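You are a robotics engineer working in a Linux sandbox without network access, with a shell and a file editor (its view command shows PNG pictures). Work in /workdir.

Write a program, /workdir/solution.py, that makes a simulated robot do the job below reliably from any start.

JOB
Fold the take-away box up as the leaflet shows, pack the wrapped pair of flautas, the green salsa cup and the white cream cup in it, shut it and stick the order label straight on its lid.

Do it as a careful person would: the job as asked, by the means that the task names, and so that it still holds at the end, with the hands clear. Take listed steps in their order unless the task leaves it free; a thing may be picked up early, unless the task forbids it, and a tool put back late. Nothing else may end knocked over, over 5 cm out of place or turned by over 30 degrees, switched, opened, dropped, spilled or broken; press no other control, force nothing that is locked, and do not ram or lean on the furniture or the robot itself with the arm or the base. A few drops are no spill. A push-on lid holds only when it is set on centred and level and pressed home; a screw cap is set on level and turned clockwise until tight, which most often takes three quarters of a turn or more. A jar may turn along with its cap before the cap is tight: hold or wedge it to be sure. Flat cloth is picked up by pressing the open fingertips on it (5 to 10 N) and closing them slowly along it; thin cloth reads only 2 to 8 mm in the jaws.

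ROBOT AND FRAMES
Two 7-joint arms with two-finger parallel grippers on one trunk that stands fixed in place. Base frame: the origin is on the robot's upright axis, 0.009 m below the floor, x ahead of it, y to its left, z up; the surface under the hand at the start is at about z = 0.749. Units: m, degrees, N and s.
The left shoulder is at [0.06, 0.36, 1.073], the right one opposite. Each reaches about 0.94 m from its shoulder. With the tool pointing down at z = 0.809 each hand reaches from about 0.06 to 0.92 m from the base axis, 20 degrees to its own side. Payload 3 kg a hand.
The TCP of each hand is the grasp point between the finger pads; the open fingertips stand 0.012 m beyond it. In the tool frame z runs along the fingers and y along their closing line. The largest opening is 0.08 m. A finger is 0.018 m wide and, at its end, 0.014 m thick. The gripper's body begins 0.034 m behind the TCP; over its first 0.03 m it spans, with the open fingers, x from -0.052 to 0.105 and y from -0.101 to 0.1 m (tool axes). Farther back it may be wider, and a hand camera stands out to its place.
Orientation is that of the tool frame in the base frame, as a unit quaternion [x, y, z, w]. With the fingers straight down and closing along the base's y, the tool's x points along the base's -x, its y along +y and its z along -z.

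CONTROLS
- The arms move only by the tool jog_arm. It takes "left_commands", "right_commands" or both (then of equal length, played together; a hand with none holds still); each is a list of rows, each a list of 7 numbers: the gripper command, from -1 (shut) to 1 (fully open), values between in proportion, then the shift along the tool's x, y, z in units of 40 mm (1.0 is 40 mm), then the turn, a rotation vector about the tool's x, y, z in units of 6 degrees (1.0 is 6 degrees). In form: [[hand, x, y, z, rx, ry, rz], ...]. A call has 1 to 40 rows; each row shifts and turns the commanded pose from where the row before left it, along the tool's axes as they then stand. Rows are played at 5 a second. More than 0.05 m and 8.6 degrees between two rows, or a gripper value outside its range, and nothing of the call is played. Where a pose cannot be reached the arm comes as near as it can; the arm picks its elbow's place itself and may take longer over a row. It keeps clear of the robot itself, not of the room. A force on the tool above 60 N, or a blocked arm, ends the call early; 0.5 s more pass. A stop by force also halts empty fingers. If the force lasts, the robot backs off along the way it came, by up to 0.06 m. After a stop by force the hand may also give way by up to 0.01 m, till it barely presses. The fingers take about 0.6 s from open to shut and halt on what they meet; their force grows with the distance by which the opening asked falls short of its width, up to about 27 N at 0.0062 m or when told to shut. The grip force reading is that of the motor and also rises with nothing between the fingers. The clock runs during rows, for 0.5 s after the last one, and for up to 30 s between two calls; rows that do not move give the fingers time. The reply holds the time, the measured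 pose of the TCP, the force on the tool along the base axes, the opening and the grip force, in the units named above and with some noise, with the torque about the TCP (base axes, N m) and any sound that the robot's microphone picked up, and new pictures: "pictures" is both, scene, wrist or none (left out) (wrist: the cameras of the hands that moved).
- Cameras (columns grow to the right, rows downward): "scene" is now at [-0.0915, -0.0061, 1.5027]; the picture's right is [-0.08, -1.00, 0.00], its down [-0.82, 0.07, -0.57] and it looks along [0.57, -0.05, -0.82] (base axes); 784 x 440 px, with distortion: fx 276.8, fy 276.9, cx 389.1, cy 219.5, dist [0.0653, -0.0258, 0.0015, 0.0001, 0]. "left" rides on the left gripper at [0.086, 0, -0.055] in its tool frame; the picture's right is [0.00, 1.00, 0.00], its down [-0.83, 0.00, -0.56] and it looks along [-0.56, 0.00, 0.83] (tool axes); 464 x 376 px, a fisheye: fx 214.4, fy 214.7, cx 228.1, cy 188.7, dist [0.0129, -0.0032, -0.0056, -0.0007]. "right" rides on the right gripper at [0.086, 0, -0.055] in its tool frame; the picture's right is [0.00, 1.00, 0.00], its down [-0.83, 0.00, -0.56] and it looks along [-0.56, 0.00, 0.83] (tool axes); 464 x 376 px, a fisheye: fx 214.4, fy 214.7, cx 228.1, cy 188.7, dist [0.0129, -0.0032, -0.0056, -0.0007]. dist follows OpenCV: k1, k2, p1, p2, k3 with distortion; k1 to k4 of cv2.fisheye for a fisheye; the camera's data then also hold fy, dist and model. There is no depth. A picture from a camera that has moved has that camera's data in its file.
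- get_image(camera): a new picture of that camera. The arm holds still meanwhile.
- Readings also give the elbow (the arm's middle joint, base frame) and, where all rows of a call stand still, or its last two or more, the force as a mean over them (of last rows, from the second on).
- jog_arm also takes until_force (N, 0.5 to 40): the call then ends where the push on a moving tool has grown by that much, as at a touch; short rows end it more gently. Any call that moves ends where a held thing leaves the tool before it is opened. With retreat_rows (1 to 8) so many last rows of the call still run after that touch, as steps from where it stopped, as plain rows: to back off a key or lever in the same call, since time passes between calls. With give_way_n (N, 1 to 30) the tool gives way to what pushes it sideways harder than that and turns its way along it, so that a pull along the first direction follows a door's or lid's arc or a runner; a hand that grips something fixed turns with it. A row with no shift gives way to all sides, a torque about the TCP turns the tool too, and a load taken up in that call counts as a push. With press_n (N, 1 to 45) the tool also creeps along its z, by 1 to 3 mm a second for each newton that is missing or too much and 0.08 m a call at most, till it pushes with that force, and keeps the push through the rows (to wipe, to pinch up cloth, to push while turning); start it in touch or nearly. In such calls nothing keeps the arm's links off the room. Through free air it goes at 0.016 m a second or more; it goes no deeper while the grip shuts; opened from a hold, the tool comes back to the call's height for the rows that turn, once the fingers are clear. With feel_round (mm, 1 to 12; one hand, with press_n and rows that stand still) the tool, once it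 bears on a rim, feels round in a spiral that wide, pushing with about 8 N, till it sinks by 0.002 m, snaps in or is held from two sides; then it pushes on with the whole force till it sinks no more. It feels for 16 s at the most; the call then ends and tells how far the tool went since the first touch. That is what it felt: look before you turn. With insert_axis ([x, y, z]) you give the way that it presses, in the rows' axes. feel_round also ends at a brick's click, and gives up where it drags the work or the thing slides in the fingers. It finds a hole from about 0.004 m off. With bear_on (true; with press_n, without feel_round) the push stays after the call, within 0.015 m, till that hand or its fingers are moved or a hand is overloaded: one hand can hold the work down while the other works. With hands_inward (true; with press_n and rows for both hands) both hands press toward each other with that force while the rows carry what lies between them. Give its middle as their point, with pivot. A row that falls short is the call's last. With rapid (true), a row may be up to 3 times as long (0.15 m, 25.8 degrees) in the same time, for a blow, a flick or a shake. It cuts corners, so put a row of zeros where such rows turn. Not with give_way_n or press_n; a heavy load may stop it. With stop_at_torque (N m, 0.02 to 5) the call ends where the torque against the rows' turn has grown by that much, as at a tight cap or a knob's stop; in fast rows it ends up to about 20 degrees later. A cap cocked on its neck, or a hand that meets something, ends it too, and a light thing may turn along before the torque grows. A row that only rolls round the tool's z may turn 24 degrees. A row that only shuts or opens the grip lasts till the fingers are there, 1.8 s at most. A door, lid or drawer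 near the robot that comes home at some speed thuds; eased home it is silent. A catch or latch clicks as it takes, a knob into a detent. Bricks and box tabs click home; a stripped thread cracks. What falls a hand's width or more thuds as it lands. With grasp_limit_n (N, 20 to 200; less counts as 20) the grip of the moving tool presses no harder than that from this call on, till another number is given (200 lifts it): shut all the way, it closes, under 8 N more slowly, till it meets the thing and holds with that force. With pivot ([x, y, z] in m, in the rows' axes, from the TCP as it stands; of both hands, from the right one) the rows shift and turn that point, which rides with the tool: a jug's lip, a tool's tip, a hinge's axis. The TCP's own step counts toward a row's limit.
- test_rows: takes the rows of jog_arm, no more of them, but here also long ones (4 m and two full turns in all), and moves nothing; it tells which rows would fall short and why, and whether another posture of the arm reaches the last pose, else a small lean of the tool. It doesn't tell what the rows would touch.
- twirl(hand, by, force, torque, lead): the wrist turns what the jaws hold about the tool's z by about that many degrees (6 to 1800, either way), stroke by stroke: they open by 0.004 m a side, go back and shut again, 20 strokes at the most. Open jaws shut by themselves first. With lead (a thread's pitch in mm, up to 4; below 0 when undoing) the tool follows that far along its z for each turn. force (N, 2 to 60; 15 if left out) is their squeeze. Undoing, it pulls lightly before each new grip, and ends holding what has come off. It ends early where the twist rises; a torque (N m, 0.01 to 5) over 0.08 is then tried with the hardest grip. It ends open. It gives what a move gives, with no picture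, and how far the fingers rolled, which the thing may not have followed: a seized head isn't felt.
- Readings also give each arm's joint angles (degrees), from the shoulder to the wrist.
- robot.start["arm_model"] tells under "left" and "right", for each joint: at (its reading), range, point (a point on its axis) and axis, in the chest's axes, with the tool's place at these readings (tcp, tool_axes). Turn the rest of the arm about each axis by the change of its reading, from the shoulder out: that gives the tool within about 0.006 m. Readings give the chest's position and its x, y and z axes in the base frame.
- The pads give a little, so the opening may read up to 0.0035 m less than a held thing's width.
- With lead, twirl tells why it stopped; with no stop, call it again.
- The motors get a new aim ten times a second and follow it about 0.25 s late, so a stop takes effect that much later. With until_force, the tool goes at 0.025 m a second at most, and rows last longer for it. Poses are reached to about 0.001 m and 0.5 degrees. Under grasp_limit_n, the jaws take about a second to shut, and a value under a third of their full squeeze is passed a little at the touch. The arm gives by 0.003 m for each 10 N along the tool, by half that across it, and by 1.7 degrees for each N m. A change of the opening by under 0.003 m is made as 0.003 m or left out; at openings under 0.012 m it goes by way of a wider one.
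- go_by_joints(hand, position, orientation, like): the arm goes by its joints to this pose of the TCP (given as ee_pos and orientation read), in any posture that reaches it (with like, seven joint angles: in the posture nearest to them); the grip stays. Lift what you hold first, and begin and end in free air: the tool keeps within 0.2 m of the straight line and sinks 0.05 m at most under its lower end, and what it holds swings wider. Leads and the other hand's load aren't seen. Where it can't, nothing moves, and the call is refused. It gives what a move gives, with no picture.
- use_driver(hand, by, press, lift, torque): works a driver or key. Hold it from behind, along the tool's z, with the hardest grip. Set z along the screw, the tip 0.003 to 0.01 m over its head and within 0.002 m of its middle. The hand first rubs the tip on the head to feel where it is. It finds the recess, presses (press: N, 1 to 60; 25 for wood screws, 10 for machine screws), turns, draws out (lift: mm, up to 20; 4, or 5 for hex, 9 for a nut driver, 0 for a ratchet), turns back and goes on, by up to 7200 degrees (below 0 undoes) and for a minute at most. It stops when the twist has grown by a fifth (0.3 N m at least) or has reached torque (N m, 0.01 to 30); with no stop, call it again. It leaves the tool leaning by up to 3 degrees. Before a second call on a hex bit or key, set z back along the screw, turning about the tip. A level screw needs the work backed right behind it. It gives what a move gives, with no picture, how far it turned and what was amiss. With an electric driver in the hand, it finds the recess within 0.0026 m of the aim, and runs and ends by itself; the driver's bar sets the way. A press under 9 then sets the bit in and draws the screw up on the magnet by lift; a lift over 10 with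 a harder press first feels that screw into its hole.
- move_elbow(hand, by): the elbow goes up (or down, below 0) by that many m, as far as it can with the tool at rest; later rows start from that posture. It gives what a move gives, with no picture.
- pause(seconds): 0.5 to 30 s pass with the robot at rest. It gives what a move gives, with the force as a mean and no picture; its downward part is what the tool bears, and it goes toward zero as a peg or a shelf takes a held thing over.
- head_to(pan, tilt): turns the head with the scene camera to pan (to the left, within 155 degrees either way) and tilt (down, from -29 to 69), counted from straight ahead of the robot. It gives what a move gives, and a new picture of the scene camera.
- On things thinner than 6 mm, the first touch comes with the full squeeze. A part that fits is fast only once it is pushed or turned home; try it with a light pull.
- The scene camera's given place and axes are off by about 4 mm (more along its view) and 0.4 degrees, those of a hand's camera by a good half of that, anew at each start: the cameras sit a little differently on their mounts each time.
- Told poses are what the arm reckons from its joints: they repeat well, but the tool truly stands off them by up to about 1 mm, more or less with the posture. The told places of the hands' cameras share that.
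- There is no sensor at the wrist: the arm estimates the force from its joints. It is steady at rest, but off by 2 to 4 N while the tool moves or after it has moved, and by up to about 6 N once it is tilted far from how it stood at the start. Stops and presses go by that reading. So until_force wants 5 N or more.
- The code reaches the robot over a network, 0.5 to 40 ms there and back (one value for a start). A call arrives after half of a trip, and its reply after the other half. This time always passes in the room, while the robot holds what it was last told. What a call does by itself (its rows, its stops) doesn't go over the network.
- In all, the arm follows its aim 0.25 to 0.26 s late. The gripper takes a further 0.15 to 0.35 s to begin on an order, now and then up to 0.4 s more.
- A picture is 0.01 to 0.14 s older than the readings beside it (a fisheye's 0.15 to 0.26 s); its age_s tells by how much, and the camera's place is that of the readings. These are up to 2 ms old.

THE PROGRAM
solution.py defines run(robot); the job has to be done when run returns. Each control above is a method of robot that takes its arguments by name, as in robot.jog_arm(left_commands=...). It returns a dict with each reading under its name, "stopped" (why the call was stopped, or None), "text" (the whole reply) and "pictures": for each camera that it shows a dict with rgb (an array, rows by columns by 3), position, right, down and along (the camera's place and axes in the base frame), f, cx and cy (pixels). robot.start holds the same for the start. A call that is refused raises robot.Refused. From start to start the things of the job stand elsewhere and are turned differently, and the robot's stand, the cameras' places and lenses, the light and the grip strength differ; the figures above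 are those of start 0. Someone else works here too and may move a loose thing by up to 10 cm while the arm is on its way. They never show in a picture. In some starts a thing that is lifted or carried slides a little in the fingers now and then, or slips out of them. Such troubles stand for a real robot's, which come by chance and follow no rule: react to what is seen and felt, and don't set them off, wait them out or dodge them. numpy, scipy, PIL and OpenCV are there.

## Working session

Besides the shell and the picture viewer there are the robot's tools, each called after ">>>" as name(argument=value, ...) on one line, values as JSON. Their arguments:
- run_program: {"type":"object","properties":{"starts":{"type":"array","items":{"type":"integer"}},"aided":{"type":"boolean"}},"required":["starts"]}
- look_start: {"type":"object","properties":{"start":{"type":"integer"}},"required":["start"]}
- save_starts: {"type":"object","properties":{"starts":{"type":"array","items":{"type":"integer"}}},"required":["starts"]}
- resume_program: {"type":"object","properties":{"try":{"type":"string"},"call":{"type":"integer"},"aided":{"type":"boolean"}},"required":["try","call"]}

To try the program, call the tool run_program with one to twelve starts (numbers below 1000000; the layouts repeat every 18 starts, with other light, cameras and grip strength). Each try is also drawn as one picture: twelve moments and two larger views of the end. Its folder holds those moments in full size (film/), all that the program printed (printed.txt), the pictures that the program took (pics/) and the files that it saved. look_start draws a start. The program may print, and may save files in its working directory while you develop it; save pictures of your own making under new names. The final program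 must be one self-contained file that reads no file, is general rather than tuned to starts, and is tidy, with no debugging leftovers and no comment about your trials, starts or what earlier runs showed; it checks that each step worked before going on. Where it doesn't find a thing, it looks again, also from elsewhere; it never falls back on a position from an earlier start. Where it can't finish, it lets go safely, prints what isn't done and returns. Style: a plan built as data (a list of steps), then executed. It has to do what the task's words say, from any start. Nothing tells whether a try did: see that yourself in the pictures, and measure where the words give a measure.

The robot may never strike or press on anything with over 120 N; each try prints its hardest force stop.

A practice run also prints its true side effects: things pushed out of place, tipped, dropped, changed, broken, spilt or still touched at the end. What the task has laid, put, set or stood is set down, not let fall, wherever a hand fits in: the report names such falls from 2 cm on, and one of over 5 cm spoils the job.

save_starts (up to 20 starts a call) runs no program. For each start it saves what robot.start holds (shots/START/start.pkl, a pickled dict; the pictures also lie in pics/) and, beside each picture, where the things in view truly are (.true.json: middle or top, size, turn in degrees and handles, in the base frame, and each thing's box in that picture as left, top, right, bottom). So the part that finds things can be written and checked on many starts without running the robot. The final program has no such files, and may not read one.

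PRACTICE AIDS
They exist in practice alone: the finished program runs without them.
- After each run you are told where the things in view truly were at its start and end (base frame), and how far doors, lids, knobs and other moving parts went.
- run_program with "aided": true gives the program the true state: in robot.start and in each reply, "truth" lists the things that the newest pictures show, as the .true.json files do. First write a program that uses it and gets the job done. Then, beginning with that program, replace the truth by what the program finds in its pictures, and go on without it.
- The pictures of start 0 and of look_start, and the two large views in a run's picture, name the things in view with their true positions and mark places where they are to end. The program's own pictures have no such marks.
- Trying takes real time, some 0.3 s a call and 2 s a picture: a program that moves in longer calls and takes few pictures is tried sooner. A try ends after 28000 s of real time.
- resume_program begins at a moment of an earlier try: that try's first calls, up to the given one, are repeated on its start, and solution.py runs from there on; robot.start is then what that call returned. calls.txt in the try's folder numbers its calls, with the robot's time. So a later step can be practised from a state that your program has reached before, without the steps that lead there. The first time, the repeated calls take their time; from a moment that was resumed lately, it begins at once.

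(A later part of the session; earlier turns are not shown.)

```bash
cd /workdir && cat src/g_job.py src/h_plan.py
```

```text
# ---------------------------------------------------------------- the work

def both(*aims):
    return {side: list(aims) for side in NAME}


def need(condition, trouble):
    if not condition:
        raise Trouble(trouble)


class Job:
    """The steps of the job. Each raises Trouble where it did not work."""

    def __init__(self, robot):
        self.robot = robot
        self.arms = Arms(robot)
        self.eyes = Eyes(robot, self.arms)
        self.gauge_views, self.at_edge, self.at_work = [], None, None

    def move(self, paths, frame=None, **options):
        return self.arms.move({side: [aim.on(side) for aim in aims] for side, aims in paths.items()},
                              frame or self.eyes.box, **options)

    def hand(self, side, frame=None):
        return lambda *aims, **options: self.move({side: aims}, frame, **options)

    def here(self, side):
        """The hand's aim in the box frame, written for the right hand."""
        aim, box = self.arms.aim[side], self.eyes.box
        return Aim(box.from_base(aim.at((0, 0, 0))), rz(-box.yaw) @ aim.attitude, aim.opening).on(side)

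    def see_box(self, sides, *loose):
        return self.eyes.find_box(self.eyes.look(*[NAME[side] for side in sides]), *loose)

    def holds(self, side, least, most, what):
        need(least < self.arms.width(side) < most, f'the {NAME[side]} hand does not hold {what}')

    # ---- the flat blank

    def survey(self):
        eyes = self.eyes
        views = eyes.views_in(self.robot.start)
        scene = [view for view in views if view.camera == 'scene']
        eyes.find_blank(views)
        self.gauge_views = [view for view in views if view.camera != 'scene']
        middle = Frame(*eyes.box.to_base((60, 0, 0)), 0)
        for aim in (upright(-40, -190, 260, 80, 90), upright(20, -150, 170, 80, 170)):
            self.move(both(aim), middle)
            self.gauge_views += eyes.look('left', 'right')
        eyes.gauge(self.gauge_views, 15)

        table = eyes.box.origin[2]
        edge = find_table_edge(scene[0], table)
        board, score = scan(scene, PATTERNS['board'], middle.to_base((0, 380, BOARD)), 300, range(-90, 90, 6), 5.0)
        eyes.label = eyes.find_label(scene, middle.to_base((0, -380, FEEDER_HEIGHT)), 260)
        need(edge and eyes.label and score > 0.25, 'the table edge, the board or the label is not to be seen')
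        eyes.food = dict.fromkeys((FLAUTAS, SALSA, CREAM), board)
        left = board.to_base(PATTERNS['board'][0][1][0])[:, 1].min()
        right = eyes.label.to_base(FEEDER)[:, 1].max()
        halfway = (left + right) / 2 + 15
        y = np.clip(-40, min(right + 310, halfway), max(left - 280, halfway))
        x = edge.origin[0] + 102 - (y - edge.origin[1]) * np.tan(np.radians(edge.yaw))
        self.at_edge, self.at_work = (x, y, edge.yaw), (np.clip(450, x + 5, x + 95), y, 0)

    def slide_to_edge(self):
        eyes, loose = self.eyes, CAGE.but((4, -11, 0))
        self.move(both(loose.but((0, 0, 130))))
        self.see_box(NAME)
        for _ in range(4):
            self.move(both(loose.but((0, 0, 25))))
            if self.see_box(NAME) < 5:
                break
            self.gauge_views = []
        self.move(both(loose.but((0, 0, 7))), speed=60)
        need(self.move(both(loose.but((0, 0, -10))), speed=10, until_force=6), 'the table was not felt')
        self.move({side: [self.here(side).but((0, 0, -1.5))] for side in NAME}, wait=1)
        touch = {side: self.arms.measured(side).place[2] for side in NAME}
        eyes.box.origin[2] = table = np.mean(list(touch.values()))
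        if self.gauge_views:
            eyes.gauge(self.gauge_views, 0.2)
        self.gauge_views, eyes.box.origin[2] = [], table
        cage = {side: CAGE.but((0, 0, touch[side] - table - 1.0)) for side in NAME}
        self.move({side: [cage[side].but((4, -11, 1)), cage[side]] for side in NAME}, speed=30)
        start, end = np.array([*eyes.box.origin, eyes.box.yaw]), np.insert(self.at_edge, 2, table)
        self.arms.move({side: [Frame(*pose).aim(cage[side].on(side)) for pose in np.linspace(start, end, 11)[1:]]
                        for side in NAME}, speed=70)
        eyes.box = Frame(*end)
        self.move(both(CAGE.but((3, -8, 0)), CAGE.but((3, -8, 110))), speed=100)
        need(self.see_box(NAME) < 10, 'the flat box did not follow to the table edge')

    def take_front_wall(self):
        left, right = self.hand(LEFT), self.hand(RIGHT)
        clear = under_front_edge(0, 10, radius=192)
        self.move({RIGHT: [ON_BACK_WALL.but((0, -60, 100)), ON_BACK_WALL.but((0, 0, 10))],
                   LEFT: [upright(-60, -130, 110, 80, 90), clear.but((0, 0, 30))]})
        right(ON_BACK_WALL.but((0, 0, -7)), speed=30)
        left(clear, under_front_edge(0, 10), speed=40)
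        left(*[under_front_edge(*pose) for pose in ((2, 16), (5, 25), (10, 35), (20, 38, 4), (30, 38, 7.5), (42, 36, 10))],
             speed=100)
        left(round_front_wall(54, 54, 80), speed=80)
        left(round_front_wall(54, 54), wait=3)
        right(ON_BACK_WALL.but((0, 0, 10)), ON_BACK_WALL.but((60, -200, 160)))
        self.holds(LEFT, 1.5, 5, 'the front wall')

    def bend_back_wall(self):
        def nearer(tilt, slope, by=100, up=0):
            return round_front_wall(tilt, slope).but((-by, 0, up))

        left = self.hand(LEFT)
        left(nearer(62, 68, 0, 14), nearer(75, 82, up=14), speed=130)
        left(nearer(88, 96, up=3), speed=80)
        left(*[nearer(tilt, tilt + 9) for tilt in (100, 112, 124, 136)], speed=100, wait=20)
        left(*[nearer(tilt, tilt, up=3) for tilt in (115, 95, 75)], speed=130)
        left(*[nearer(*pose) for pose in ((62, 66, 50, 10), (55, 60, 0, 8), (40, 58, 0, 0), (30, 65, 0, 1),
                                          (20, 72, 0, 2), (10, 80, 0, 3), (0, 90, 0, 4))], speed=100)
        self.eyes.box = Frame(*np.insert(self.at_work, 2, self.eyes.box.origin[2]))
        self.move({LEFT: [nearer(0, 90, 0, 4)], RIGHT: [ASIDE]}, speed=120)
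        self.holds(LEFT, 1.5, 5, 'the front wall')
        self.eyes.creases.update(front=90, back=60)
        self.see_box([RIGHT], 'back')
        need(self.eyes.creases['back'] > 45, 'the back wall does not stay up')

    def hold_front_wall(self):
        left, grip = self.hand(LEFT), HOLDS[RIGHT][0]
        left(self.here(LEFT).but(opening=8), wait=2)
        left(grip.but(opening=8))
        left(grip, wait=3)
        self.holds(LEFT, 1.5, 5, 'the front wall')
        self.see_box([RIGHT], 'back')

    # ---- the sides

    def fold_ears(self, side):
        hand = self.hand(side)
        hand(at_ear(-88, -145, 140, 35), at_ear(-88, -135, 90, 35))
        hand(at_ear(-88, -135, 38, 35), speed=80)
        hand(at_ear(-55, -127, 38, 40), at_ear(-32, -106, 38, 40), at_ear(-28, -80, 38, 45, 0, -10), speed=100)
        hand(at_ear(-28, -135, 38, 45), at_ear(-10, -170, 45, 30, 80), at_ear(108, -165, 45, 35, 80, 0, 40), speed=150)
        hand(at_ear(108, -136, 36, 35, 80, 0, 40), speed=100)
        hand(at_ear(55, -128, 38, 40, 80, 5, 40), at_ear(36, -108, 38, 48, 80, 10, 40), speed=100)
        hand(at_ear(25, -106, 38, 52, 50, 0, 25), wait=2)
        hand(at_ear(25, -68, 33, 57, 50, 0, 25), speed=60, wait=12)
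        hand(at_ear(25, -135, 38, 45, 50, 0, 25), speed=60)
        hand(at_ear(-10, -180, 70, 40, 80), ASIDE)
        ears = [f'{NAME[side]} front ear', f'{NAME[side]} back ear']
        self.eyes.creases.update(dict.fromkeys(ears, 75))
        self.see_box([side], 'back', *ears)

    def raise_side(self, side):
        """The other hand tilts the box, so that this one gets round the flat side flap and bends it up."""
        def tilted(aim):
            return aim.turned(rx(-tilt), (0, edge, 0))

        hand, (_, edge, tilt) = self.hand(side), HOLDS[side]
        grip = self.here(-side)
        self.hand(-side)(tilted(grip.on(LEFT)).on(LEFT), speed=60)
        hand(tilted(astride_side(-245, 40, 37)), tilted(astride_side(-245, -16, 37)), speed=160)
        hand(*map(tilted, (astride_side(-217, -14, 40), astride_side(-214, 0, 42),
                           round_side_flap(12, 25, 46, 50), round_side_flap(14, 30, 46))), speed=70)
        hand(tilted(round_side_flap(14, 30)), wait=2)
        self.move({side: [round_side_flap(40, 20)], -side: [grip]}, speed=60)
        hand(round_side_flap(58, 12), round_side_flap(75, 8), round_side_flap(90, 3), speed=80, wait=6)
        hand(astride_side(-100, 100, 25), speed=35)
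        hand(astride_side(-72, 96, 45), astride_side(-60, 82, 55), speed=80, wait=6)
        hand(astride_side(-150, 110, 55), astride_side(-175, 130, 45), at_side_wall(0, -180, 130, 38, 80), speed=150)

    def square_first_side(self):
        """The far finger pulls the back wall upright; the side wall, pressed against its edge, keeps it so."""
        hand = self.hand(RIGHT)
        hand(at_side_wall(20, -178, 66, 39, 80), at_side_wall(20, -160, 42, 48, 80), speed=80)
        hand(at_side_wall(20, -130, 44, 59, 80, 6), at_side_wall(20, -103, 49, 66, 80, 11),
             at_side_wall(-18, -102, 50, 66, 80, 10), speed=60)
        hand(at_side_wall(-19, -91, 50, 66, 80, 4), at_side_wall(-18, -93, 50, 60, 80, -9), speed=20)
        hand(at_side_wall(-18, -93, 50, 50, 46, -9), speed=30, ease=True, wait=1)
        hand(at_side_wall(-18, -93, 50, 45, 46, -10, 40), astride_side(-93, 50, 45), astride_side(-93, 50, 28),
             astride_side(-93, 49, 12), astride_side(-93, 46, 2), speed=40)

    def stand_second_side(self):
        hand, other, grip = self.hand(LEFT), self.hand(RIGHT), self.here(RIGHT)
        hand(at_side_wall(-16, -180, 62, 38), at_side_wall(-16, -160, 42, 48), speed=80)
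        hand(at_side_wall(-16, -130, 44, 55), at_side_wall(-16, -101, 50, 55, 46, -9),
             at_side_wall(-18, -101, 50, 45, 46, -10, 40), speed=60)
        hand(astride_side(-100, 50, 45), astride_side(-100, 36, 38), speed=40)
        other(grip.but(opening=36), wait=3)
        other(Aim((-20, -100, 75), rx(15), 36), ASIDE, speed=100)
        hand(astride_side(-100, 38, 20), speed=30)

    def lock_side(self, side, v):
        """Folds the inner wall down against the outer one and presses its tabs into the floor."""
        hand, clicks = self.hand(side), self.arms.clicks
        hand(astride_side(v, 36, 3, 42), astride_side(v, 27, 0, 25), speed=25, ease=True, wait=1)
        hand(astride_side(v, 27, 7, 17), astride_side(v, 27, 10, 12), speed=15, ease=True, wait=3)
        hand(astride_side(v, 27, 0, 9), speed=15, wait=4)
        hand(astride_side(v, 27, 0, 10), astride_side(v, 13, 0, 10), speed=15, wait=3)
        hand(astride_side(v - 5, 26, 0, 20), speed=30, wait=2)
        need(self.arms.clicks >= clicks + 2, f'the {NAME[side]} tabs did not click in')
        self.eyes.creases.update({f'{NAME[side]} {part}': 90 for part in ('front ear', 'back ear', 'outer', 'top', 'inner')},
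                                 back=89)

    def change_hands(self):
        left, right, grip = self.hand(LEFT), self.hand(RIGHT), HOLDS[LEFT][0]
        offset = (0, self.here(RIGHT).place[1] - grip.place[1], 0)
        right(grip.but(offset, opening=20), speed=60)
        right(grip.but(offset), wait=3)
        self.holds(RIGHT, 7, 12, 'the side wall')
        free = self.here(LEFT).but(opening=50)
        left(free, wait=2)
        left(free.but(back=70), free.but((0, -50, 20), back=70))
        right(grip, speed=40)
        self.arms.settle_arm(LEFT, self.eyes.box.aim(at_ear(-88, -145, 140, 35).on(LEFT)), [10, 0, 8, 155, 90, 30, 15])
        self.see_box([LEFT], 'lid')

    # ---- the lid

    def clamp(self, side):
        hand, grip = self.hand(side), round_side_wall(28)
        hand(grip.but((0, -70, 100)), grip.but((0, 0, 60)))
        hand(grip, speed=60)
        hand(grip.but(opening=0), wait=3)
        self.holds(side, 7, 12, 'the side wall')

    def unclamp(self, side):
        hand, free = self.hand(side), self.here(side).but(opening=26)
        hand(free, wait=3)
        hand(free.but((-3, 0, 60)), speed=120)
        hand(ASIDE)

    def fold_wing(self, side):
        hand = self.hand(side)
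        self.see_box(NAME, 'lid')
        self.clamp(-side)
        hand(at_wing(40, -190, 140), at_wing(88, -160), speed=200)
        hand(at_wing(86, -127), speed=80)
        hand(*[at_wing(*spot) for spot in ((55, -123), (40, -109), (27, -90), (18, -75), (23, -61), (26, -57))],
             speed=50, wait=14)
        hand(at_wing(15, -80), at_wing(15, -150, 115), speed=100)
        hand(ASIDE)
        self.eyes.creases[f'{NAME[side]} wing'] = 82
        self.see_box([side], 'lid', f'{NAME[side]} wing')

    def fold_tuck(self):
        """Bends the tuck flap while it swings the lid back, out of the way of the packing hand."""
        hand, lid = self.hand(LEFT), self.eyes.creases['lid'] - 1
        hand(round_tuck(lid, 0, 50).but((0, -160, 50)), round_tuck(lid, 0, 50).but(back=50))
        hand(round_tuck(lid, 0, 50), speed=80)
        hand(round_tuck(lid, 0), wait=4)
        self.holds(LEFT, 1.5, 5, 'the tuck flap')
        hand(*[round_tuck(*pose) for pose in ((-15, 15), (-30, 35), (-45, 55), (-60, 75), (-75, 95), (-90, 112), (-102, 125))],
             speed=70, wait=14)
        hand(round_tuck(-88, 108), round_tuck(-74, 90), round_tuck(-60, 72), speed=80)
        hand(round_tuck(-60, 72, 30), wait=3)
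        hand(round_tuck(-60, 72, 30).but(back=50), speed=100)
        hand(BESIDE_LID)
        self.eyes.creases.update(lid=-59, tuck=70)
        self.see_box([LEFT], 'lid', 'tuck')
        need(self.eyes.creases['lid'] < -45 and self.eyes.creases['tuck'] > 45, 'the lid does not stay back')

    def raise_lid(self):
        hand, start = self.hand(LEFT), self.eyes.creases['lid'] - 10
        hand(upright(60, -200, 230, 60, 20), behind_lid(start).but((12, 0, 120)))
        hand(behind_lid(start).but((12, 0, 0)), speed=100)
        hand(*map(behind_lid, np.linspace(start, 0, 6)), speed=80, wait=10)
        hand(behind_lid(-15), behind_lid(-30), behind_lid(-45), behind_lid(-45).but((0, 0, 80)), speed=120)
        hand(BESIDE_LID)
        self.eyes.creases['lid'] = -24
        self.see_box([LEFT], 'lid', 'tuck')

    def shut_lid(self):
        hand, lid, tuck = self.hand(LEFT), self.eyes.creases['lid'], self.eyes.creases['tuck']
        above = on_tuck(lid, tuck, 51, 62, 13.5).but((14, 0, 16))
        hand(above.but((0, 0, 30)))
        hand(above, on_tuck(lid + 3, 90, 51, 62, 13.5), on_tuck(lid + 8, 112, 51, 62, 13.5), speed=60)
        hand(on_tuck(-8, 114, 39, 55), astride_lid_crease(-3, 112, 24, 39), speed=40, ease=True, wait=2)
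        hand(astride_lid_crease(-3, 130, 30, 41), astride_lid_crease(-3, 144, 34, 43), speed=40, ease=True, wait=12)
        hand(astride_lid_crease(-3, 115, 34), speed=40, ease=True)
        self.unclamp(RIGHT)
        hand(*[astride_lid_crease(lid, 110, min(76, 36 + 0.8 * lid)) for lid in (12, 22, 34, 45, 55, 61, 67)],
             speed=35, ease=True)
        hand(on_lid(70, 74, -4, 80), on_lid(74, 72, 14, 80), on_lid(79, 70, 24, 80), on_lid(85, 70, 24, 80),
             on_lid(91, 70, 24, 80), speed=25, wait=2)
        hand(on_lid(91, 70, 24, 80).but((0, 0, 40)), speed=40)
        hand(BESIDE_LID)
        self.eyes.creases.update({'lid': 90, 'tuck': 90, 'back': 90, 'left wing': 90, 'right wing': 90})
        self.see_box(NAME, 'lid')

    # ---- the food

    def see_food(self, name, reach=60):
        frame = self.eyes.find_food(self.eyes.look('left'), name, self.eyes.food[name].origin, reach)
        need(frame, f'the {name} is not to be seen')
        moved, self.eyes.food[name] = frame.gap(self.eyes.food[name]), frame
        return moved

    def grip_yaw(self, name):
        food = self.eyes.food
        if name == FLAUTAS:
            return wrap(food[name].yaw + 60, 180) - 60
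        others = np.array([frame.origin for other, frame in food.items() if other != name])

        def room(yaw):
            fingers = Frame(*food[name].origin, yaw).to_base([(0, -50, 0), (0, 50, 0)])
            return min(np.linalg.norm(fingers[:, None] - others, axis=2).min(), 65) - abs(yaw + 30) / 20

        return max(range(-120, 61, 10), key=room)

    def pick(self, name):
        eyes, hand = self.eyes, self.hand(LEFT)
        over = Frame(*eyes.food[name].origin, 0)
        self.move({LEFT: [upright(0, 0, 190, 80, 30)]}, over)
        views = eyes.look('left')
        for other, frame in eyes.food.items():
            if frame.gap(eyes.box) > 150:
                eyes.food[other] = eyes.find_food(views, other, frame.origin, 190) or frame
        opening, height, heights = (70, 8, [110, 40]) if name == FLAUTAS else (80, 15, [110, 40])
        for _ in range(8):
            spot = Frame(*eyes.food[name].origin, self.grip_yaw(name))
            self.move({LEFT: [upright(0, 0, heights[0], opening)]}, spot, speed=140)
            moved = self.see_food(name, 130)
            heights = heights[1:] if moved < 4 or heights[0] > 50 and moved < 20 else heights
            if not heights:
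                break
        grip = self.hand(LEFT, Frame(*eyes.food[name].origin, spot.yaw))
        need(not grip(upright(0, 0, height, opening), speed=25, until_force=8), f'a finger landed on something near the {name}')
        grip(upright(0, 0, height, 0), wait=5, grasp_limit_n=20)
        grip(upright(0, 0, 105, 0), speed=120)
        self.holds(LEFT, 40, 64, 'the ' + name)

    def pack_flautas(self):
        def held(u, z, opening=0, v=0):
            return Aim((u, v, z), rz(90) @ rx(-8), opening)

        hand = self.hand(LEFT)
        self.pick(FLAUTAS)
        hand(held(-30, 125, v=-170), held(-20, 120), speed=150)
        self.holds(LEFT, 40, 64, 'the flautas')
        hand(held(0, 72), held(0, 38), speed=60)
        hand(held(0, 26), speed=20)
        hand(held(0, 26, 58), wait=4)
        hand(held(-4, 80, 58), upright(-40, 0, 90, 80, 90), speed=80)
        self.eyes.food[FLAUTAS] = Frame(*self.eyes.box.to_base((0, 0, CARD)), 90)
        self.see_food(FLAUTAS)
        v = -self.eyes.box.from_base(self.eyes.food[FLAUTAS].origin)[1]
        hand(upright(-90, v, 76, 80, 90), upright(-90, v, 30, 80, 90), speed=70)
        hand(upright(-90, v, 20, 80, 90), upright(-46, v, 20, 80, 90), speed=30)
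        hand(upright(-56, v, 20, 80, 90), upright(-56, v, 100, 80, 90), speed=80)
        self.see_food(FLAUTAS)
        hand(upright(-56, -200, 150, 80, 90))

    def pack_cup(self, name, v):
        hand = self.hand(LEFT)
        self.pick(name)
        width = self.arms.width(LEFT) + 2.5
        hand(upright(-30, -200, 112, 0), upright(-24, v, 105, 0), speed=150)
        self.holds(LEFT, 40, 64, 'the ' + name)
        hand(upright(-24, v, 32, 0), speed=60)
        hand(upright(-24, v, 22, 0), speed=20)
        hand(upright(-24, v, 22, width + 5), wait=4)
        hand(upright(-24, v, 40, width + 5), speed=50)
        if name == SALSA:
            hand(upright(-24, -26, 40, 13), speed=60, wait=2)
            hand(upright(-24, -26, 22, 13), upright(-24, 61 - width, 22, 13), speed=35)
            hand(upright(-24, -10, 22, 13), upright(-24, -10, 50, 13), speed=60)
        hand(self.here(LEFT).but((0, 0, 60)), upright(-24, 0, 115, 80), speed=100)
        self.eyes.food[name] = Frame(*self.eyes.box.to_base((-24, -v, CARD)), 0)
        self.see_food(name)
        hand(upright(-30, -200, 150, 80))

    # ---- the label

    def take_label(self):
        eyes = self.eyes
        self.move({RIGHT: [upright(10, 0, 110, 80)]}, eyes.label)
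        views = eyes.look('right')
        found = eyes.find_label(views, eyes.label.origin, 130)
        found = found and eyes.fit_label(views, found)
        need(found, 'the label is not to be seen')
        eyes.label, hand, corner = found, self.hand(RIGHT, found), round_label((-48, -26, 0), 32, opening=40)
        hand(Aim((-80, -50, 35), rx(30), 40), corner.but((-5, -30, 0)), speed=150)
        hand(corner, speed=50)
        hand(corner.but(opening=0), wait=6)
        hand(corner.but((52, 0, 112), opening=0), speed=40)

    def lay_label(self):
        def held(v, z, roll=0, opening=0):
            return round_label((-44, v, z), 0, roll, opening)

        def pin(z):
            return Aim((42, 12, z), rx(20) @ rz(90), 0, (9, 0, 0))

        left, right = self.hand(LEFT), self.hand(RIGHT)
        self.move({RIGHT: [round_label((0, -240, 190), 15), held(-60, 185)], LEFT: [upright(0, -40, 190, 80, 90)]}, speed=120)
        right(held(-60, 118), speed=50)
        self.eyes.look('left')
        right(held(-60, 110), held(-60, 110, 6), held(-60, 110, 12), held(-60, 110, 18), speed=30)
        left(pin(95), speed=120)
        left(pin(70), speed=40)
        left(pin(63), speed=15, wait=3)
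        right(held(-60, 110, 18, 24), wait=4)
        right(held(-95, 110, 18, 24), speed=30)
        right(held(-160, 150, 18, 24), ASIDE, speed=150)
        left(pin(70), speed=10)
        left(upright(0, -40, 150, 80, 90), speed=120)
        self.see_box(NAME, 'lid')

    def press_label(self):
        eyes, hand = self.eyes, self.hand(LEFT)
        label = eyes.fit_label(eyes.look('left'), Frame(*eyes.box.to_base((0, -40, LID_TOP)), eyes.box.yaw))
        need(label, 'the label is not on the lid')
        u0, v0, _ = eyes.box.from_base(label.origin)
        for opening, places in ((0, (47, 28, 9, -9, -28, -47)), (36, (-47, -28, -9, 9, 28, 47, -35))):
            hand(upright(u0 + places[0], -v0, 90, opening), speed=150)
            for u in places:
                hand(upright(u0 + u, -v0, 76, opening), speed=80)
                hand(upright(u0 + u, -v0, 61 + u / 40, opening), speed=20, wait=1)
                hand(upright(u0 + u, -v0, 76, opening), speed=20)
        hand(upright(0, -40, 150, 80, 90), speed=120)
        self.see_box(NAME, 'lid')


# ---------------------------------------------------------------- the plan

PLAN = [
    ('survey the table', Job.survey),
    ('slide the flat box to the table edge', Job.slide_to_edge),
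    ('take the front wall', Job.take_front_wall),
    ('bend the back and front walls up', Job.bend_back_wall),
    ('hold the front wall', Job.hold_front_wall),
    ('fold the right ears', Job.fold_ears, RIGHT),
    ('raise the right side', Job.raise_side, RIGHT),
    ('square the right side', Job.square_first_side),
    ('lock the right side', Job.lock_side, RIGHT, -93.5),
    ('change hands', Job.change_hands),
    ('fold the left ears', Job.fold_ears, LEFT),
    ('raise the left side', Job.raise_side, LEFT),
    ('stand the left side', Job.stand_second_side),
    ('lock the left side', Job.lock_side, LEFT, -100),
    ('let go', Job.unclamp, LEFT),
    ('fold the right wing', Job.fold_wing, RIGHT),
    ('let go', Job.unclamp, LEFT),
    ('fold the left wing', Job.fold_wing, LEFT),
    ('fold the tuck flap', Job.fold_tuck),
    ('let go', Job.unclamp, RIGHT),
    ('pack the flautas', Job.pack_flautas),
    ('pack the salsa cup', Job.pack_cup, SALSA, 30),
    ('pack the cream cup', Job.pack_cup, CREAM, -30),
    ('look', Job.see_box, NAME, 'lid'),
    ('hold the box', Job.clamp, RIGHT),
    ('raise the lid', Job.raise_lid),
    ('shut the lid', Job.shut_lid),
    ('take the label', Job.take_label),
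    ('lay the label', Job.lay_label),
    ('press the label', Job.press_label),
]
```

```bash
cd /workdir && cat dev/tail2.py dev/build.py dev/dry2.sh dev/fake.py dev/vt.py dev/mont.py dev/last.sh
```

```text
# ---- dev only
import pickle, base64, copy, traceback
np.set_printoptions(precision=1, suppress=True, linewidth=200)
LOG = open('log.txt', 'w')
def log(*a): print(*a, file=LOG, flush=True)
def short(n): return ''.join(w[0] for w in n.split()[2:]).upper()
TRUE_NAME = {FLAUTAS: 'wrapped pair of flautas', SALSA: 'green salsa cup', CREAM: 'white cream cup'}
CREASE = {'front': 'FW', 'back': 'BW', 'lid': 'L', 'tuck': 'TF', **{f'{s} {p}': s[0].upper() + c for s in ('left', 'right') for p, c in
          (('front ear', 'FE'), ('back ear', 'BE'), ('wing', 'LW'), ('outer', 'OW'), ('top', 'WT'), ('inner', 'IW'))}}
class Spy:
    def __init__(s, r): s.r = r; s.n = 0; s.T = {}; s.all = {t['name']: t for t in r.start.get('truth', [])}; s.start = r.start; s.Refused = r.Refused; s.fake = type(r).__name__ == 'Fake'
    def __getattr__(s, k):
        def f(**kw):
            s.n += 1; o = getattr(s.r, k)(**kw)
            if k == 'get_image': s.T.update({t['name']: t for t in o.get('truth', [])}); s.all.update(s.T)
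            return o
        return f
def fmt(a): return '[' + ' '.join('%.0f' % x for x in a) + ']'
def true_box(T, near):
    b = T.get('take-away box'); ang = {short(t['name']): t['now'] for t in T.values() if 'now' in t}
    F = None
    if b and b['tilt'] < 5: F = Frame(*1000 * np.array(b['centre'][:2]), near.origin[2], near.yaw + wrap(b['yaw'] + 90 - near.yaw, 180))
    for n, off in (('front wall', (-61.5, 0)), ('back wall', (61.5, 0)), ('right outer wall', (0, -98.3)), ('left outer wall', (0, 98.3))):
        t = T.get('take-away box ' + n)
        if t and not F and not b:
            yaw = near.yaw + wrap(np.degrees(np.arctan2(t['axis'][1], t['axis'][0])) - near.yaw, 90)
            F = Frame(*(1000 * np.array(t['pivot'][:2]) - rz(yaw)[:2, :2] @ off), near.origin[2], yaw)
    l = T.get('take-away box lid')
    if F and l and 'BW' not in ang:
        d = F.from_base(1000 * np.array(l['pivot'])); ang['BW'] = np.degrees(np.arctan2(d[2] - 1.3, d[0] - 61.5))
    for n in ('left', 'right'):
        e = T.get('take-away box %s back ear' % n)
        if F and e and 'BW' not in ang:
            d = F.from_base(1000 * np.array(e['centre'])); ang['BW'] = np.degrees(np.arctan2(d[2] - 1.3, d[0] - 61.5) - np.arctan2(27.5 * sin(e['now']), 30.7))
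    return F, ang
def state_line(T, F):
    if F is None: return ''
    G, ang = true_box(T, F); b = T.get('take-away box'); o = []
    if b: o.append('box%s y%.0f t%s' % (fmt(F.from_base(1000 * np.array(b['centre']))), wrap(b['yaw'] + 90 - F.yaw, 180), b['tilt']))
    elif G: o.append('box~%s y%.0f' % (fmt(F.from_base(G.origin)[:2]), G.yaw - F.yaw))
    o += sorted('%s=%.0f' % kv for kv in ang.items() if abs(kv[1]) > 1.5 and (abs(kv[1] - 90) > 1.5 or kv[0] in ('BW', 'L')))
    for k, n in (*TRUE_NAME.items(), ('label', 'order label')):
        t = T.get(n)
        if t and (np.abs(F.from_base(1000 * np.array(t['centre']))[1]) < 120 or t['tilt'] > 3): o.append('%s%s y%.0f t%s' % (k[:5], fmt(F.from_base(1000 * np.array(t['centre']))), wrap(t['yaw'] + 90 - F.yaw, 180), t['tilt']))
    return ' '.join(o)
def run(robot):
    spy = Spy(robot); job = Job(spy); A, E = job.arms, job.eyes; cur = [0, '']; looks = []
    move0, look0, box0, food0, label0, fitl0, gauge0 = A.move, E.look, E.find_box, E.find_food, E.find_label, E.fit_label, E.gauge
    def move(paths, frame=BASE, **kw):
        try: return move0(paths, frame, **kw)
        finally:
            known = ('stops so far', 't:', 'left_', 'right_', 'chest', 'head', 'left joints', 'right joints')
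            ex = ' | '.join(l[:200] for l in A.reading['text'].split('\n') if l and not l.startswith(known))
            ex = re.sub(r'the force on the tool changed by as much.*', 'TOUCH', ex); o = []
            for h, p in paths.items():
                a = frame.aim(p[-1]); m = A.measured(h); d = frame.from_base(m.at(a.point)) - p[-1].place; f = A.force(h) @ rz(frame.yaw)
                o.append('%s%s%s w%.1f%s' % (NAME[h][0].upper(), fmt(p[-1].place), ' d' + fmt(d) if np.abs(d).max() > 1.6 else '', A.width(h), ' F' + fmt(f) if np.abs(f).max() > 5 else ''))
                print(h, list(m.place), Rotation.from_matrix(m.axes).as_quat().tolist(), list(A.reading[NAME[h] + '_joint angles']), file=open('joints.txt', 'a'))
            st = ''
            if cur[0] in VERBOSE and not spy.fake:
                spy.T = {}; spy.get_image(camera=NAME[h]); st = ':: ' + state_line(spy.T, E.box)
            log(' t%.0f' % A.reading['t'], ' '.join(o), ex, st)
    def look(*c):
        spy.T = {}
        if spy.fake: return []
        V = look0(*c); log('   look', len(looks), *c, state_line(spy.T, E.box))
        looks.append(1); hands = {n: vars(A.measured(h, A.width(h))) for h, n in NAME.items()}
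        pickle.dump(dict(step=cur[:], pics={v.camera: v.lens for v in V}, hands=hands, T=spy.T, mounts=E.mounts, box=E.box and vars(E.box), creases=E.creases), open('look%03d.pkl' % (len(looks) - 1), 'wb'))
        return V
    def find_box(V, *loose, **kw):
        if spy.fake: E.creases.update({n: E.creases.get(n, 0) for n in loose}); return 0
        old = E.box; oldc = dict(E.creases); G, ang = true_box(spy.T, old)
        try: r = box0(V, *loose, **kw)
        except Trouble as e:
            log('   SIGHT FAILED', e); r = 0
            if 'box' not in TRUST: raise
        log('   box', fmt([*E.box.origin[:2], E.box.yaw]), 'moved %.0f' % r, 'err %s' % np.r_[G.from_base(E.box.origin)[:2], E.box.yaw - G.yaw] if G else '', ' '.join('%s %.0f/%.0f' % (CREASE[n], E.creases.get(n, 0), ang.get(CREASE[n], np.nan)) for n in loose))
        if 'box' in TRUST:
            E.creases.update({n: ang.get(CREASE[n], oldc.get(n, 0)) for n in loose})
            if not G: E.box = old; r = 0
            elif G.gap(E.box) > 2: E.box = G; r = G.gap(old)
        return r
    def thing(n, z, dy=0):
        t = spy.all.get(n); return t and Frame(*1000 * np.array(t['centre'][:2]), z, t['yaw'] + dy)
    def find_food(V, name, middle, reach):
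        G = thing(TRUE_NAME[name], middle[2])
        if G and name != FLAUTAS: G.yaw = 0
        if spy.fake: return G if np.linalg.norm(G.origin - middle) < 200 else Frame(*middle, 90)
        F = food0(V, name, middle, reach)
        log('   ' + name, F and fmt([*F.origin[:2], F.yaw]), 'err %s' % np.r_[(F.origin - G.origin)[:2], wrap(F.yaw - G.yaw, 180)] if F and G else '')
        return G if 'food' in TRUST and G else F
    def label_by(f, z):
        def g(V, *a):
            G = thing('order label', z(*a), 90)
            if spy.fake: return G if cur[0] < 28 else a[0]
            F = f(V, *a); log('   label', F and fmt([*F.origin[:2], F.yaw]), 'err %s' % np.r_[(F.origin - G.origin)[:2], wrap(F.yaw - G.yaw, 180)] if F and G else '')
            return G if 'label' in TRUST and G else F
        return g
    def gauge(V, k):
        gauge0(V, k); b = spy.all.get('take-away box')
        log('   gauge', np.r_[E.box.origin, E.box.yaw], 'err %s' % np.r_[E.box.origin - 1000 * np.array([*b['centre'][:2], b['foot_top_z'][0]]), wrap(E.box.yaw - b['yaw'] - 90, 180)] if b else '', E.mounts['left'], E.mounts['right'])
    A.move, E.look, E.find_box, E.find_food, E.gauge = move, look, find_box, find_food, gauge
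    E.find_label, E.fit_label = label_by(label0, lambda m, r: m[2]), label_by(fitl0, lambda f, *a: f.origin[2])
    enc = lambda o: ('F', vars(o)) if isinstance(o, Frame) else ('A', vars(o)) if isinstance(o, Aim) else {k: enc(v) for k, v in o.items()} if isinstance(o, dict) else o
    def dec(o):
        if isinstance(o, tuple) and isinstance(o[0], str): x = object.__new__({'F': Frame, 'A': Aim}[o[0]]); vars(x).update(o[1]); return x
        return {k: dec(v) for k, v in o.items()} if isinstance(o, dict) else o
    parts = lambda: [{k: enc(v) for k, v in vars(o).items() if not callable(v) and k not in ('robot', 'arms', 'eyes', 'reading', 'gauge_views')} for o in (job, A, E)]
    if STATE:
        spy.n, S = pickle.loads(base64.b64decode(STATE))
        for o, s in zip((job, A, E), S): vars(o).update(dec(s))
    for i, (what, action, *args) in list(enumerate(PLAN))[FIRST:LAST + 1]:
        cur[:] = i, what; log('== %d %s @%d' % (i, what, spy.n)); pickle.dump((spy.n, parts()), open('state%02d.pkl' % i, 'wb'))
        try: action(job, *args)
        except Exception as e:
            log('TROUBLE', e if isinstance(e, Trouble) else traceback.format_exc()); look('left', 'right'); return
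    log('END', state_line(spy.all, E.box))
"""usage: build.py [last=N] [from=RUN:STEP] [verbose=a-b,c] [trust=box,food,label]"""
import sys,glob,base64,pickle
o=dict(a.split('=') for a in sys.argv[1:]); first=0; st=''
if 'from' in o:
    r,first=o['from'].split(':'); first=int(first); d=glob.glob('/workdir/runs/'+r+'*')[0]; b=open(d+'/state%02d.pkl'%first,'rb').read(); st=base64.b64encode(b).decode(); print('resume',d.split('/')[-1],'call',pickle.loads(b)[0])
vb=[i for p in o.get('verbose','').split(',') if p for i in range(int(p.split('-')[0]),int(p.split('-')[-1])+1)]
src=''.join(open(f).read() for f in sorted(glob.glob('/workdir/src/*.py')))+open('/workdir/dev/tail2.py').read()
src+='\nFIRST, LAST, VERBOSE, TRUST, STATE = %r\n'%((first,int(o.get('last',99)),vb,o.get('trust','box,food,label').split(','),st),)
open('/workdir/solution.py','w').write(src)
python /workdir/dev/fake.py $1 | awk '/^==/{s=$2} /:-?[0-9]+\(|TROUBLE|Error|File|IK [1-9]/{print s, $0}' | sed -E 's/ t[0-9]+//; s/ w[0-9.]+//g' | tr -s ' '
"""Offline dry run: kinematics, clearances and a sketch. usage: fake.py START [program]"""
import sys, pickle, json, glob, os, numpy as np, cv2
sys.path.insert(0,'/workdir/dev')
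from kin import frames,to_q,to_read
from scipy.spatial import cKDTree, ConvexHull
from scipy.spatial.transform import Rotation as Rot
def hull_pts(v,d=7):
    v=np.array(v,float); H=ConvexHull(v); out=[]
    for s in H.simplices:
        a,b,c=v[s]; n=int(max(np.linalg.norm(b-a),np.linalg.norm(c-a),np.linalg.norm(c-b))/d)+1
        i,j=np.meshgrid(np.arange(n+1),np.arange(n+1)); m=i+j<=n
        out.append(a+np.outer(i[m]/n,b-a)+np.outer(j[m]/n,c-a))
    p=np.vstack([v]+out); _,k=np.unique(np.round(p/(d*.7)),axis=0,return_index=True); return np.vstack([v,p[k]])
def slab(*lv): return [(x,y,-up) for up,x0,x1,y0,y1 in lv for x in (x0,x1) for y in (y0,y1)]
def cyl(r,u0,u1): return [(r*np.cos(a),r*np.sin(a),-u) for a in np.arange(16)*np.pi/8 for u in (u0,u1)]
BLOCK_Y=float(os.environ.get('BY',35))
PARTS={'body':hull_pts(slab((46,-15,15,-98,98),(62,-21,21,-102,102),(100,-28,28,-98,98),(112,-28,28,-85,85))),
 'block':hull_pts(slab((50,-52,-28,-BLOCK_Y,BLOCK_Y),(95,-52,-28,-BLOCK_Y,BLOCK_Y))),
 'cam':hull_pts(slab((57,80,100,-15,15),(75,70,110,-15,15),(95,80,100,-15,15))),
 'stalk':hull_pts(slab((76,70,80,-10,10),(90,70,80,-10,10),(98,25,30,-10,10),(112,25,30,-10,10))),
 'wrist':hull_pts(cyl(44,112,200),10)}
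FINGER=hull_pts(slab((0,-9,9,0,13.5),(37,-10,10,0,25),(50,-10,10,0,25)),3)
def hand_parts(w):
    return dict(PARTS,fA=FINGER+[0,w/2,0],fB=FINGER*[1,-1,1]-[0,w/2,0])
def capsules(h,T):
    P=lambda k,*p:T[k][:3,:3]@np.array(p,float)+1000*T[k][:3,3]
    pr=(0,-60,-120) if h=='right' else (60,0,-120)
    return {'up':(P(3,0,0,-316),P(3,0,0,-70),62),'elb':(P(4,0,0,-60),P(4,0,0,60),60),'fore':(P(5,0,0,-340),P(5,0,0,-210),58),
      'fore2':(P(5,0,60,-200),P(5,0,90,-30),36),'w5':(P(5,0,0,0),P(5,0,82,0),48),'w7':(P(7,0,0,-42),P(7,0,0,60),46),'knob':(P(8,0,0,-120),P(8,*pr),28)}
def cap_pts(c):
    return {k:(a+np.linspace(0,1,12)[:,None]*(b-a),r) for k,(a,b,r) in c.items()}
class Fake:
    fake=True
    class Refused(Exception): pass
    def __init__(s,n,prog=None):
        s.start=pickle.load(open(f'/workdir/shots/{n%18}/start.pkl','rb')); s.prog=prog
        s.q={h:to_q(h,s.start[h+'_joint angles']) for h in ('left','right')}; s.home={h:s.q[h].copy() for h in s.q}
        s.lim={h:np.sort(np.stack([to_q(h,np.array(s.start['arm_model'][h]['range'])[:,k]) for k in (0,1)]),0) for h in s.q}
        s.cmd={h:(np.array(s.start[h+'_ee_pos']),Rot.from_quat(s.start[h+'_orientation']).as_matrix()) for h in s.q}
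        s.w={h:80. for h in s.q}; s.t=0; s.box=None; s.ang={}; s.snaps=[]; s.n=0; s.quiet=False; s.worst={}
        th={}
        for f in glob.glob(f'/workdir/shots/{n%18}/pics/*.true.json'):
            for t in json.load(open(f))['things']: th[t['name']]=t
        s.th=th; s.start['truth']=list(th.values()); s.z=1000*th['take-away box']['foot_top_z'][0]
        def blk(c,yaw,size,z0,z1):
            v=np.array([(a*size[0]/2,b*size[1]/2,z) for a in (-1,1) for b in (-1,1) for z in (z0,z1)])
            return hull_pts(v)@Rot.from_euler('z',yaw,degrees=True).as_matrix().T+[c[0],c[1],s.z]
        l=th['order label']; a=np.radians(l['yaw']+90)
        s.obs={'feeder':blk(1000*np.array(l['centre'][:2])+28*np.array([np.cos(a),np.sin(a)]),l['yaw'],(120,120),0,75)}
        s.obs['food']=np.vstack([blk(1000*np.array(th[k]['centre']),th[k]['yaw'],1000*np.array(th[k]['size']),8,34) for k in ('wrapped pair of flautas','green salsa cup','white cream cup')])
        s.tree={k:cKDTree(v) for k,v in s.obs.items()}
    def ik(s,h,p,R):
        q=s.q[h].copy(); lo,hi=s.lim[h]+np.radians([[2],[-2]])
        for it in range(40):
            T=frames(h,q); e=np.r_[p-T[8][:3,3],.3*Rot.from_matrix(R@T[8][:3,:3].T).as_rotvec()]
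            if it>1 and np.linalg.norm(e)<2e-5: break
            J=np.array([np.r_[np.cross(T[i][:3,2],T[8][:3,3]-T[i][:3,3]),.3*T[i][:3,2]] for i in range(1,8)]).T
            W=np.diag(np.clip(np.minimum(q-lo,hi-q)/.12,.02,1))
            Ji=W@J.T@np.linalg.inv(J@W@J.T+1e-5*np.eye(6))
            dq=Ji@e; dq*=min(1,.15/(np.abs(dq).max()+1e-9))
            q=np.clip(q+dq*(.4 if it<3 else 1)+(np.eye(7)-Ji@J)@(s.home[h]-q)*(.003 if it==0 else 0),lo,hi)
        s.q[h]=q; return np.linalg.norm(e)*1000
    def geo(s,h):
        T=frames(h,s.q[h]); R=T[8][:3,:3]; p=1000*T[8][:3,3]+12*R[:,2]
        g={k:(v@R.T+p,0) for k,v in hand_parts(s.w[h]).items()}; g.update(cap_pts(capsules(h,T))); return g
    def clear(s,m):
        G={h:s.geo(h) for h in s.q}
        def upd(k,d,what):
            if k not in m or d<m[k][0]: m[k]=(d,what)
        Rt={k:(cKDTree(p),r,p.mean(0),np.linalg.norm(p-p.mean(0),axis=1).max()) for k,(p,r) in G['right'].items()}
        for k,(p,r) in G['left'].items():
            c=p.mean(0); rad=np.linalg.norm(p-c,axis=1).max()
            for k2,(t,r2,c2,rad2) in Rt.items():
                if np.linalg.norm(c-c2)-rad-rad2-r-r2<60: upd('arms',t.query(p,distance_upper_bound=200)[0].min()-r-r2,k+'/'+k2)
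        for h in G:
            for k,(p,r) in G[h].items():
                if k[0]!='f' or k[1]=='o': upd('table',p[:,2].min()-r-s.z,h[0]+k)
                upd('platform',np.hypot(np.maximum(p[:,0]-167,0),np.maximum(p[:,2]-740,0)).min()-r,h[0]+k)
                if p[:,2].min()-r-s.z<110:
                    for o,t in s.tree.items(): upd(o,t.query(p,distance_upper_bound=100)[0].min()-r,h[0]+k)
            d=np.degrees(np.minimum(s.q[h]-s.lim[h][0],s.lim[h][1]-s.q[h])); upd('joint',d.min(),h[0]+str(d.argmin()+1))
    def jog_arm(s,left_commands=None,right_commands=None,**kw):
        C={h:c for h,c in (('left',left_commands),('right',right_commands)) if c}; m={}; s.n+=1; err=0
        for i in range(len(list(C.values())[0])):
            for h,c in C.items():
                r=np.array(c[i]); p,R=s.cmd[h]; assert np.linalg.norm(r[1:4])<=1.25 and abs(r[0])<=1
                s.cmd[h]=(p+R@r[1:4]*.04,R@Rot.from_rotvec(np.radians(6*r[4:])).as_matrix()); s.w[h]=40*(r[0]+1)
                err=max(err,s.ik(h,*s.cmd[h]))
            s.t+=.2; s.clear(m)
        s.t+=.5; lim=dict(arms=40,table=8,feeder=20,food=15,joint=12,platform=20)
        bad={k:v for k,v in m.items() if v[0]<lim[k]}
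        if err>1: bad['IK']=(-err,'')
        for k,v in bad.items():
            if k not in s.worst or v[0]<s.worst[k][0]: s.worst[k]=(round(v[0]),v[1],s.n)
        return s.reply(' '.join('%s:%.0f(%s)'%(k,*v) for k,v in bad.items())+(''.join(' '+str(to_read(h,s.q[h]).round().astype(int).tolist()) for h in C) if os.environ.get('J') else ''))
    def reply(s,text=''):
        r={'t':s.t,'stopped':None,'text':text,'pictures':{}}
        for h in s.q:
            r.update({h+'_ee_pos':s.cmd[h][0],h+'_orientation':Rot.from_matrix(s.cmd[h][1]).as_quat(),h+'_force':[0,0,0],h+'_grasp_force':0,h+'_gripper_width':s.w[h]/1000,h+'_joint angles':to_read(h,s.q[h]).round()})
        return r
    def go_by_joints(s,hand,position,orientation,like):
        s.q[hand]=to_q(hand,like); s.cmd[hand]=(np.array(position),Rot.from_quat(orientation).as_matrix()); e=s.ik(hand,*s.cmd[hand]); s.t+=3; return s.reply('IK %.0f'%e)
    def get_image(s,camera): return s.reply()
    def pause(s,seconds): s.t+=seconds; return s.reply()
    def state(s,F,ang):
        s.ang.update(ang); out={k:F.to_base(v) for k,v in zip(s.prog['PANELS'],s.prog['folded'](s.ang))}; G={h:s.geo(h) for h in s.q}; o=[]
        for k,v in out.items():
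            n=np.cross(v[1]-v[0],v[-1]-v[0]); n/=np.linalg.norm(n); t=cKDTree(hull_pts(np.vstack([v+n*1.3,v-n*1.3]),4))
            for h in G:
                for p,(pts,r) in G[h].items():
                    d=t.query(pts,distance_upper_bound=100)[0].min()-r
                    if d<(3 if p in('fA','fB') else 9): o.append('%s%s-%s:%.0f'%(h[0],p,k,d))
        s.prog['log']('   #%d near'%len(s.snaps),', '.join(o)); s.snaps.append((F,out,G))
    def draw(s,idx,path='/workdir/tmp/m.png'):
        rows=[]
        for i in idx:
            F,out,G=s.snaps[i]; row=[]
            for ax,ay,oy in (((0,-1,0),(0,0,-1),400),((1,0,0),(0,0,-1),400),((0,-1,0),(-1,0,0),280)):
                sc=.7; im=np.full((int(440*sc),int(640*sc),3),255,np.uint8)
                pr=lambda P:((F.from_base(P)@np.array([ax,ay]).T+[320,oy])*sc).round().astype(np.int32)
                def poly(P,col,r=0,a=.25):
                    q=pr(P)
                    if r: q=np.vstack([q+(sc*r*np.array([np.cos(t),np.sin(t)])).astype(np.int32) for t in np.arange(16)*np.pi/8])
                    q=cv2.convexHull(q); l=im.copy(); cv2.fillPoly(l,[q],col); cv2.addWeighted(l,a,im,1-a,0,im); cv2.polylines(im,[q],True,col,1,cv2.LINE_AA)
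                for v in s.obs.values(): poly(v,(90,90,90))
                for h,col in (('left',(200,60,0)),('right',(0,0,220))):
                    for p,r in G[h].values(): poly(p,col,r,.1 if r else .2)
                for v in out.values(): poly(v,(0,140,0),0,.15)
                if ay[2]: cv2.line(im,(0,int(oy*sc)),(999,int(oy*sc)),(0,0,0))
                cv2.putText(im,str(i),(3,15),0,.5,(0,0,0)); im[:,-1]=0; row.append(im)
            rows.append(np.hstack(row))
        cv2.imwrite(path,np.vstack(rows))
if __name__=='__main__':
    os.chdir('/workdir/tmp'); prog={}; exec(open('/workdir/solution.py').read(),prog)
    f=Fake(int(sys.argv[1]),prog)
    for d in os.environ.get('Q','').split():
        for l in open(glob.glob('/workdir/runs/%s*/joints.txt'%d)[0]):
            h='left' if l[0]=='1' else 'right'; f.q[h]=to_q(h,eval(l[l.rindex('['):])); T=frames(h,f.q[h])[8]; f.cmd[h]=(T[:3,3],T[:3,:3])
        f.start.update(f.reply())
    prog['run'](f)
    import re
    print(re.sub(r' d\[[^]]*\] e\S+| F\[[^]]*\]','',open('log.txt').read()))
    if len(sys.argv)>2: f.draw([int(a) for a in sys.argv[2:]])
"""helpers for offline vision tests"""
import sys, pickle, glob, json, time, numpy as np, cv2
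sys.path.insert(0,'/workdir/dev')
from cols import truth
for f in sorted(glob.glob('/workdir/src/*.py')): exec(compile(open(f).read(),f,'exec'))
np.set_printoptions(precision=1,suppress=True,linewidth=200)
def hands_of(r):
    out={}
    for n in ('left','right'):
        ax=Rotation.from_quat(r[n+'_orientation']).as_matrix()
        out[n]=Aim(1000*np.array(r[n+'_ee_pos'])+12*ax[:,2],ax@DOWN,1000*r[n+'_gripper_width'])
    return out
def start_views(s):
    r=pickle.load(open(f'/workdir/shots/{s}/start.pkl','rb'))
    return {c:View(c,p,np.zeros(6),hands_of(r)) for c,p in r['pictures'].items()}
def draw(v,polys=(),paint=None,sc=1.5,txt='',reach=3,fill=None):
    im=cv2.resize(np.uint8((v.rgb/255)**.8*255*(.5+.5*v.clear[...,None]))[...,::-1],None,fx=sc,fy=sc,interpolation=cv2.INTER_CUBIC)
    if fill: im[...,2]=np.maximum(im[...,2],cv2.resize(np.uint8(255*v.paint(fill)),im.shape[1::-1]))
    px=lambda p:tuple(np.int32(((p+.5)*sc-.5)*8).tolist())
    for P in polys:
        q=v.project(np.vstack([np.linspace(a,b,8) for a,b in zip(P,np.roll(P,-1,0))]))
        l=im.copy(); cv2.polylines(l,[np.int32(((q+.5)*sc-.5)*8)],True,(255,0,255),1,cv2.LINE_AA,3); im=cv2.addWeighted(l,.5,im,.5,0)
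    if len(polys) and paint!='no':
        b,e,n,_=trace(v,polys,paint,reach)
        for p in e: cv2.circle(im,px(p),10,(0,0,255),-1,cv2.LINE_AA,3)
    if v.camera!='scene': im=im[::-1,::-1].copy()
    cv2.putText(im,txt,(4,16),0,.5,(0,255,255),1); return im
def sheet(ims,cols=3,out='/workdir/tmp/m.png'):
    h=max(i.shape[0] for i in ims); w=max(i.shape[1] for i in ims); g=np.zeros((-(-len(ims)//cols)*h,cols*w,3),np.uint8)
    for k,im in enumerate(ims): g[k//cols*h:k//cols*h+im.shape[0],k%cols*w:k%cols*w+im.shape[1]]=im
    cv2.imwrite(out,g)
import sys, cv2, numpy as np
def mont(files, out, cols=2, sc=1.0):
    ims=[]
    for f in files:
        im=cv2.imread(f)
        if 'scene' not in f and 'film' not in f: im=im[::-1,::-1].copy()
        im=cv2.resize(im,None,fx=sc,fy=sc,interpolation=cv2.INTER_CUBIC)
        cv2.putText(im,f.split('/')[-1],(5,18),0,0.6,(0,255,255),2)
        ims.append(im)
    h=max(i.shape[0] for i in ims); w=max(i.shape[1] for i in ims)
    rows=-(-len(ims)//cols)
    g=np.zeros((rows*h,cols*w,3),np.uint8)
    for k,im in enumerate(ims): g[k//cols*h:k//cols*h+im.shape[0],k%cols*w:k%cols*w+im.shape[1]]=im
    cv2.imwrite(out,g)
if __name__=='__main__':
    mont(sys.argv[3:],'/workdir/tmp/m.png',int(sys.argv[1]),float(sys.argv[2]))
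CUT=${CUT:-s/xxxx//}
for d in $(ls -d /workdir/runs/* | tail -${1:-1}); do echo $d; cat $d/log.txt | tr '\n' '~' | sed 's/~      / /g' | tr '~' '\n' | sed "s/ d\[[^]]*\] e[0-9.]*//g" | tr -s " " | sed -E "$CUT" | sed 's/\. / /g; s/\.\]/]/g; s/\[ /[/g'; tail -5 $d/printed.txt; done; date
```

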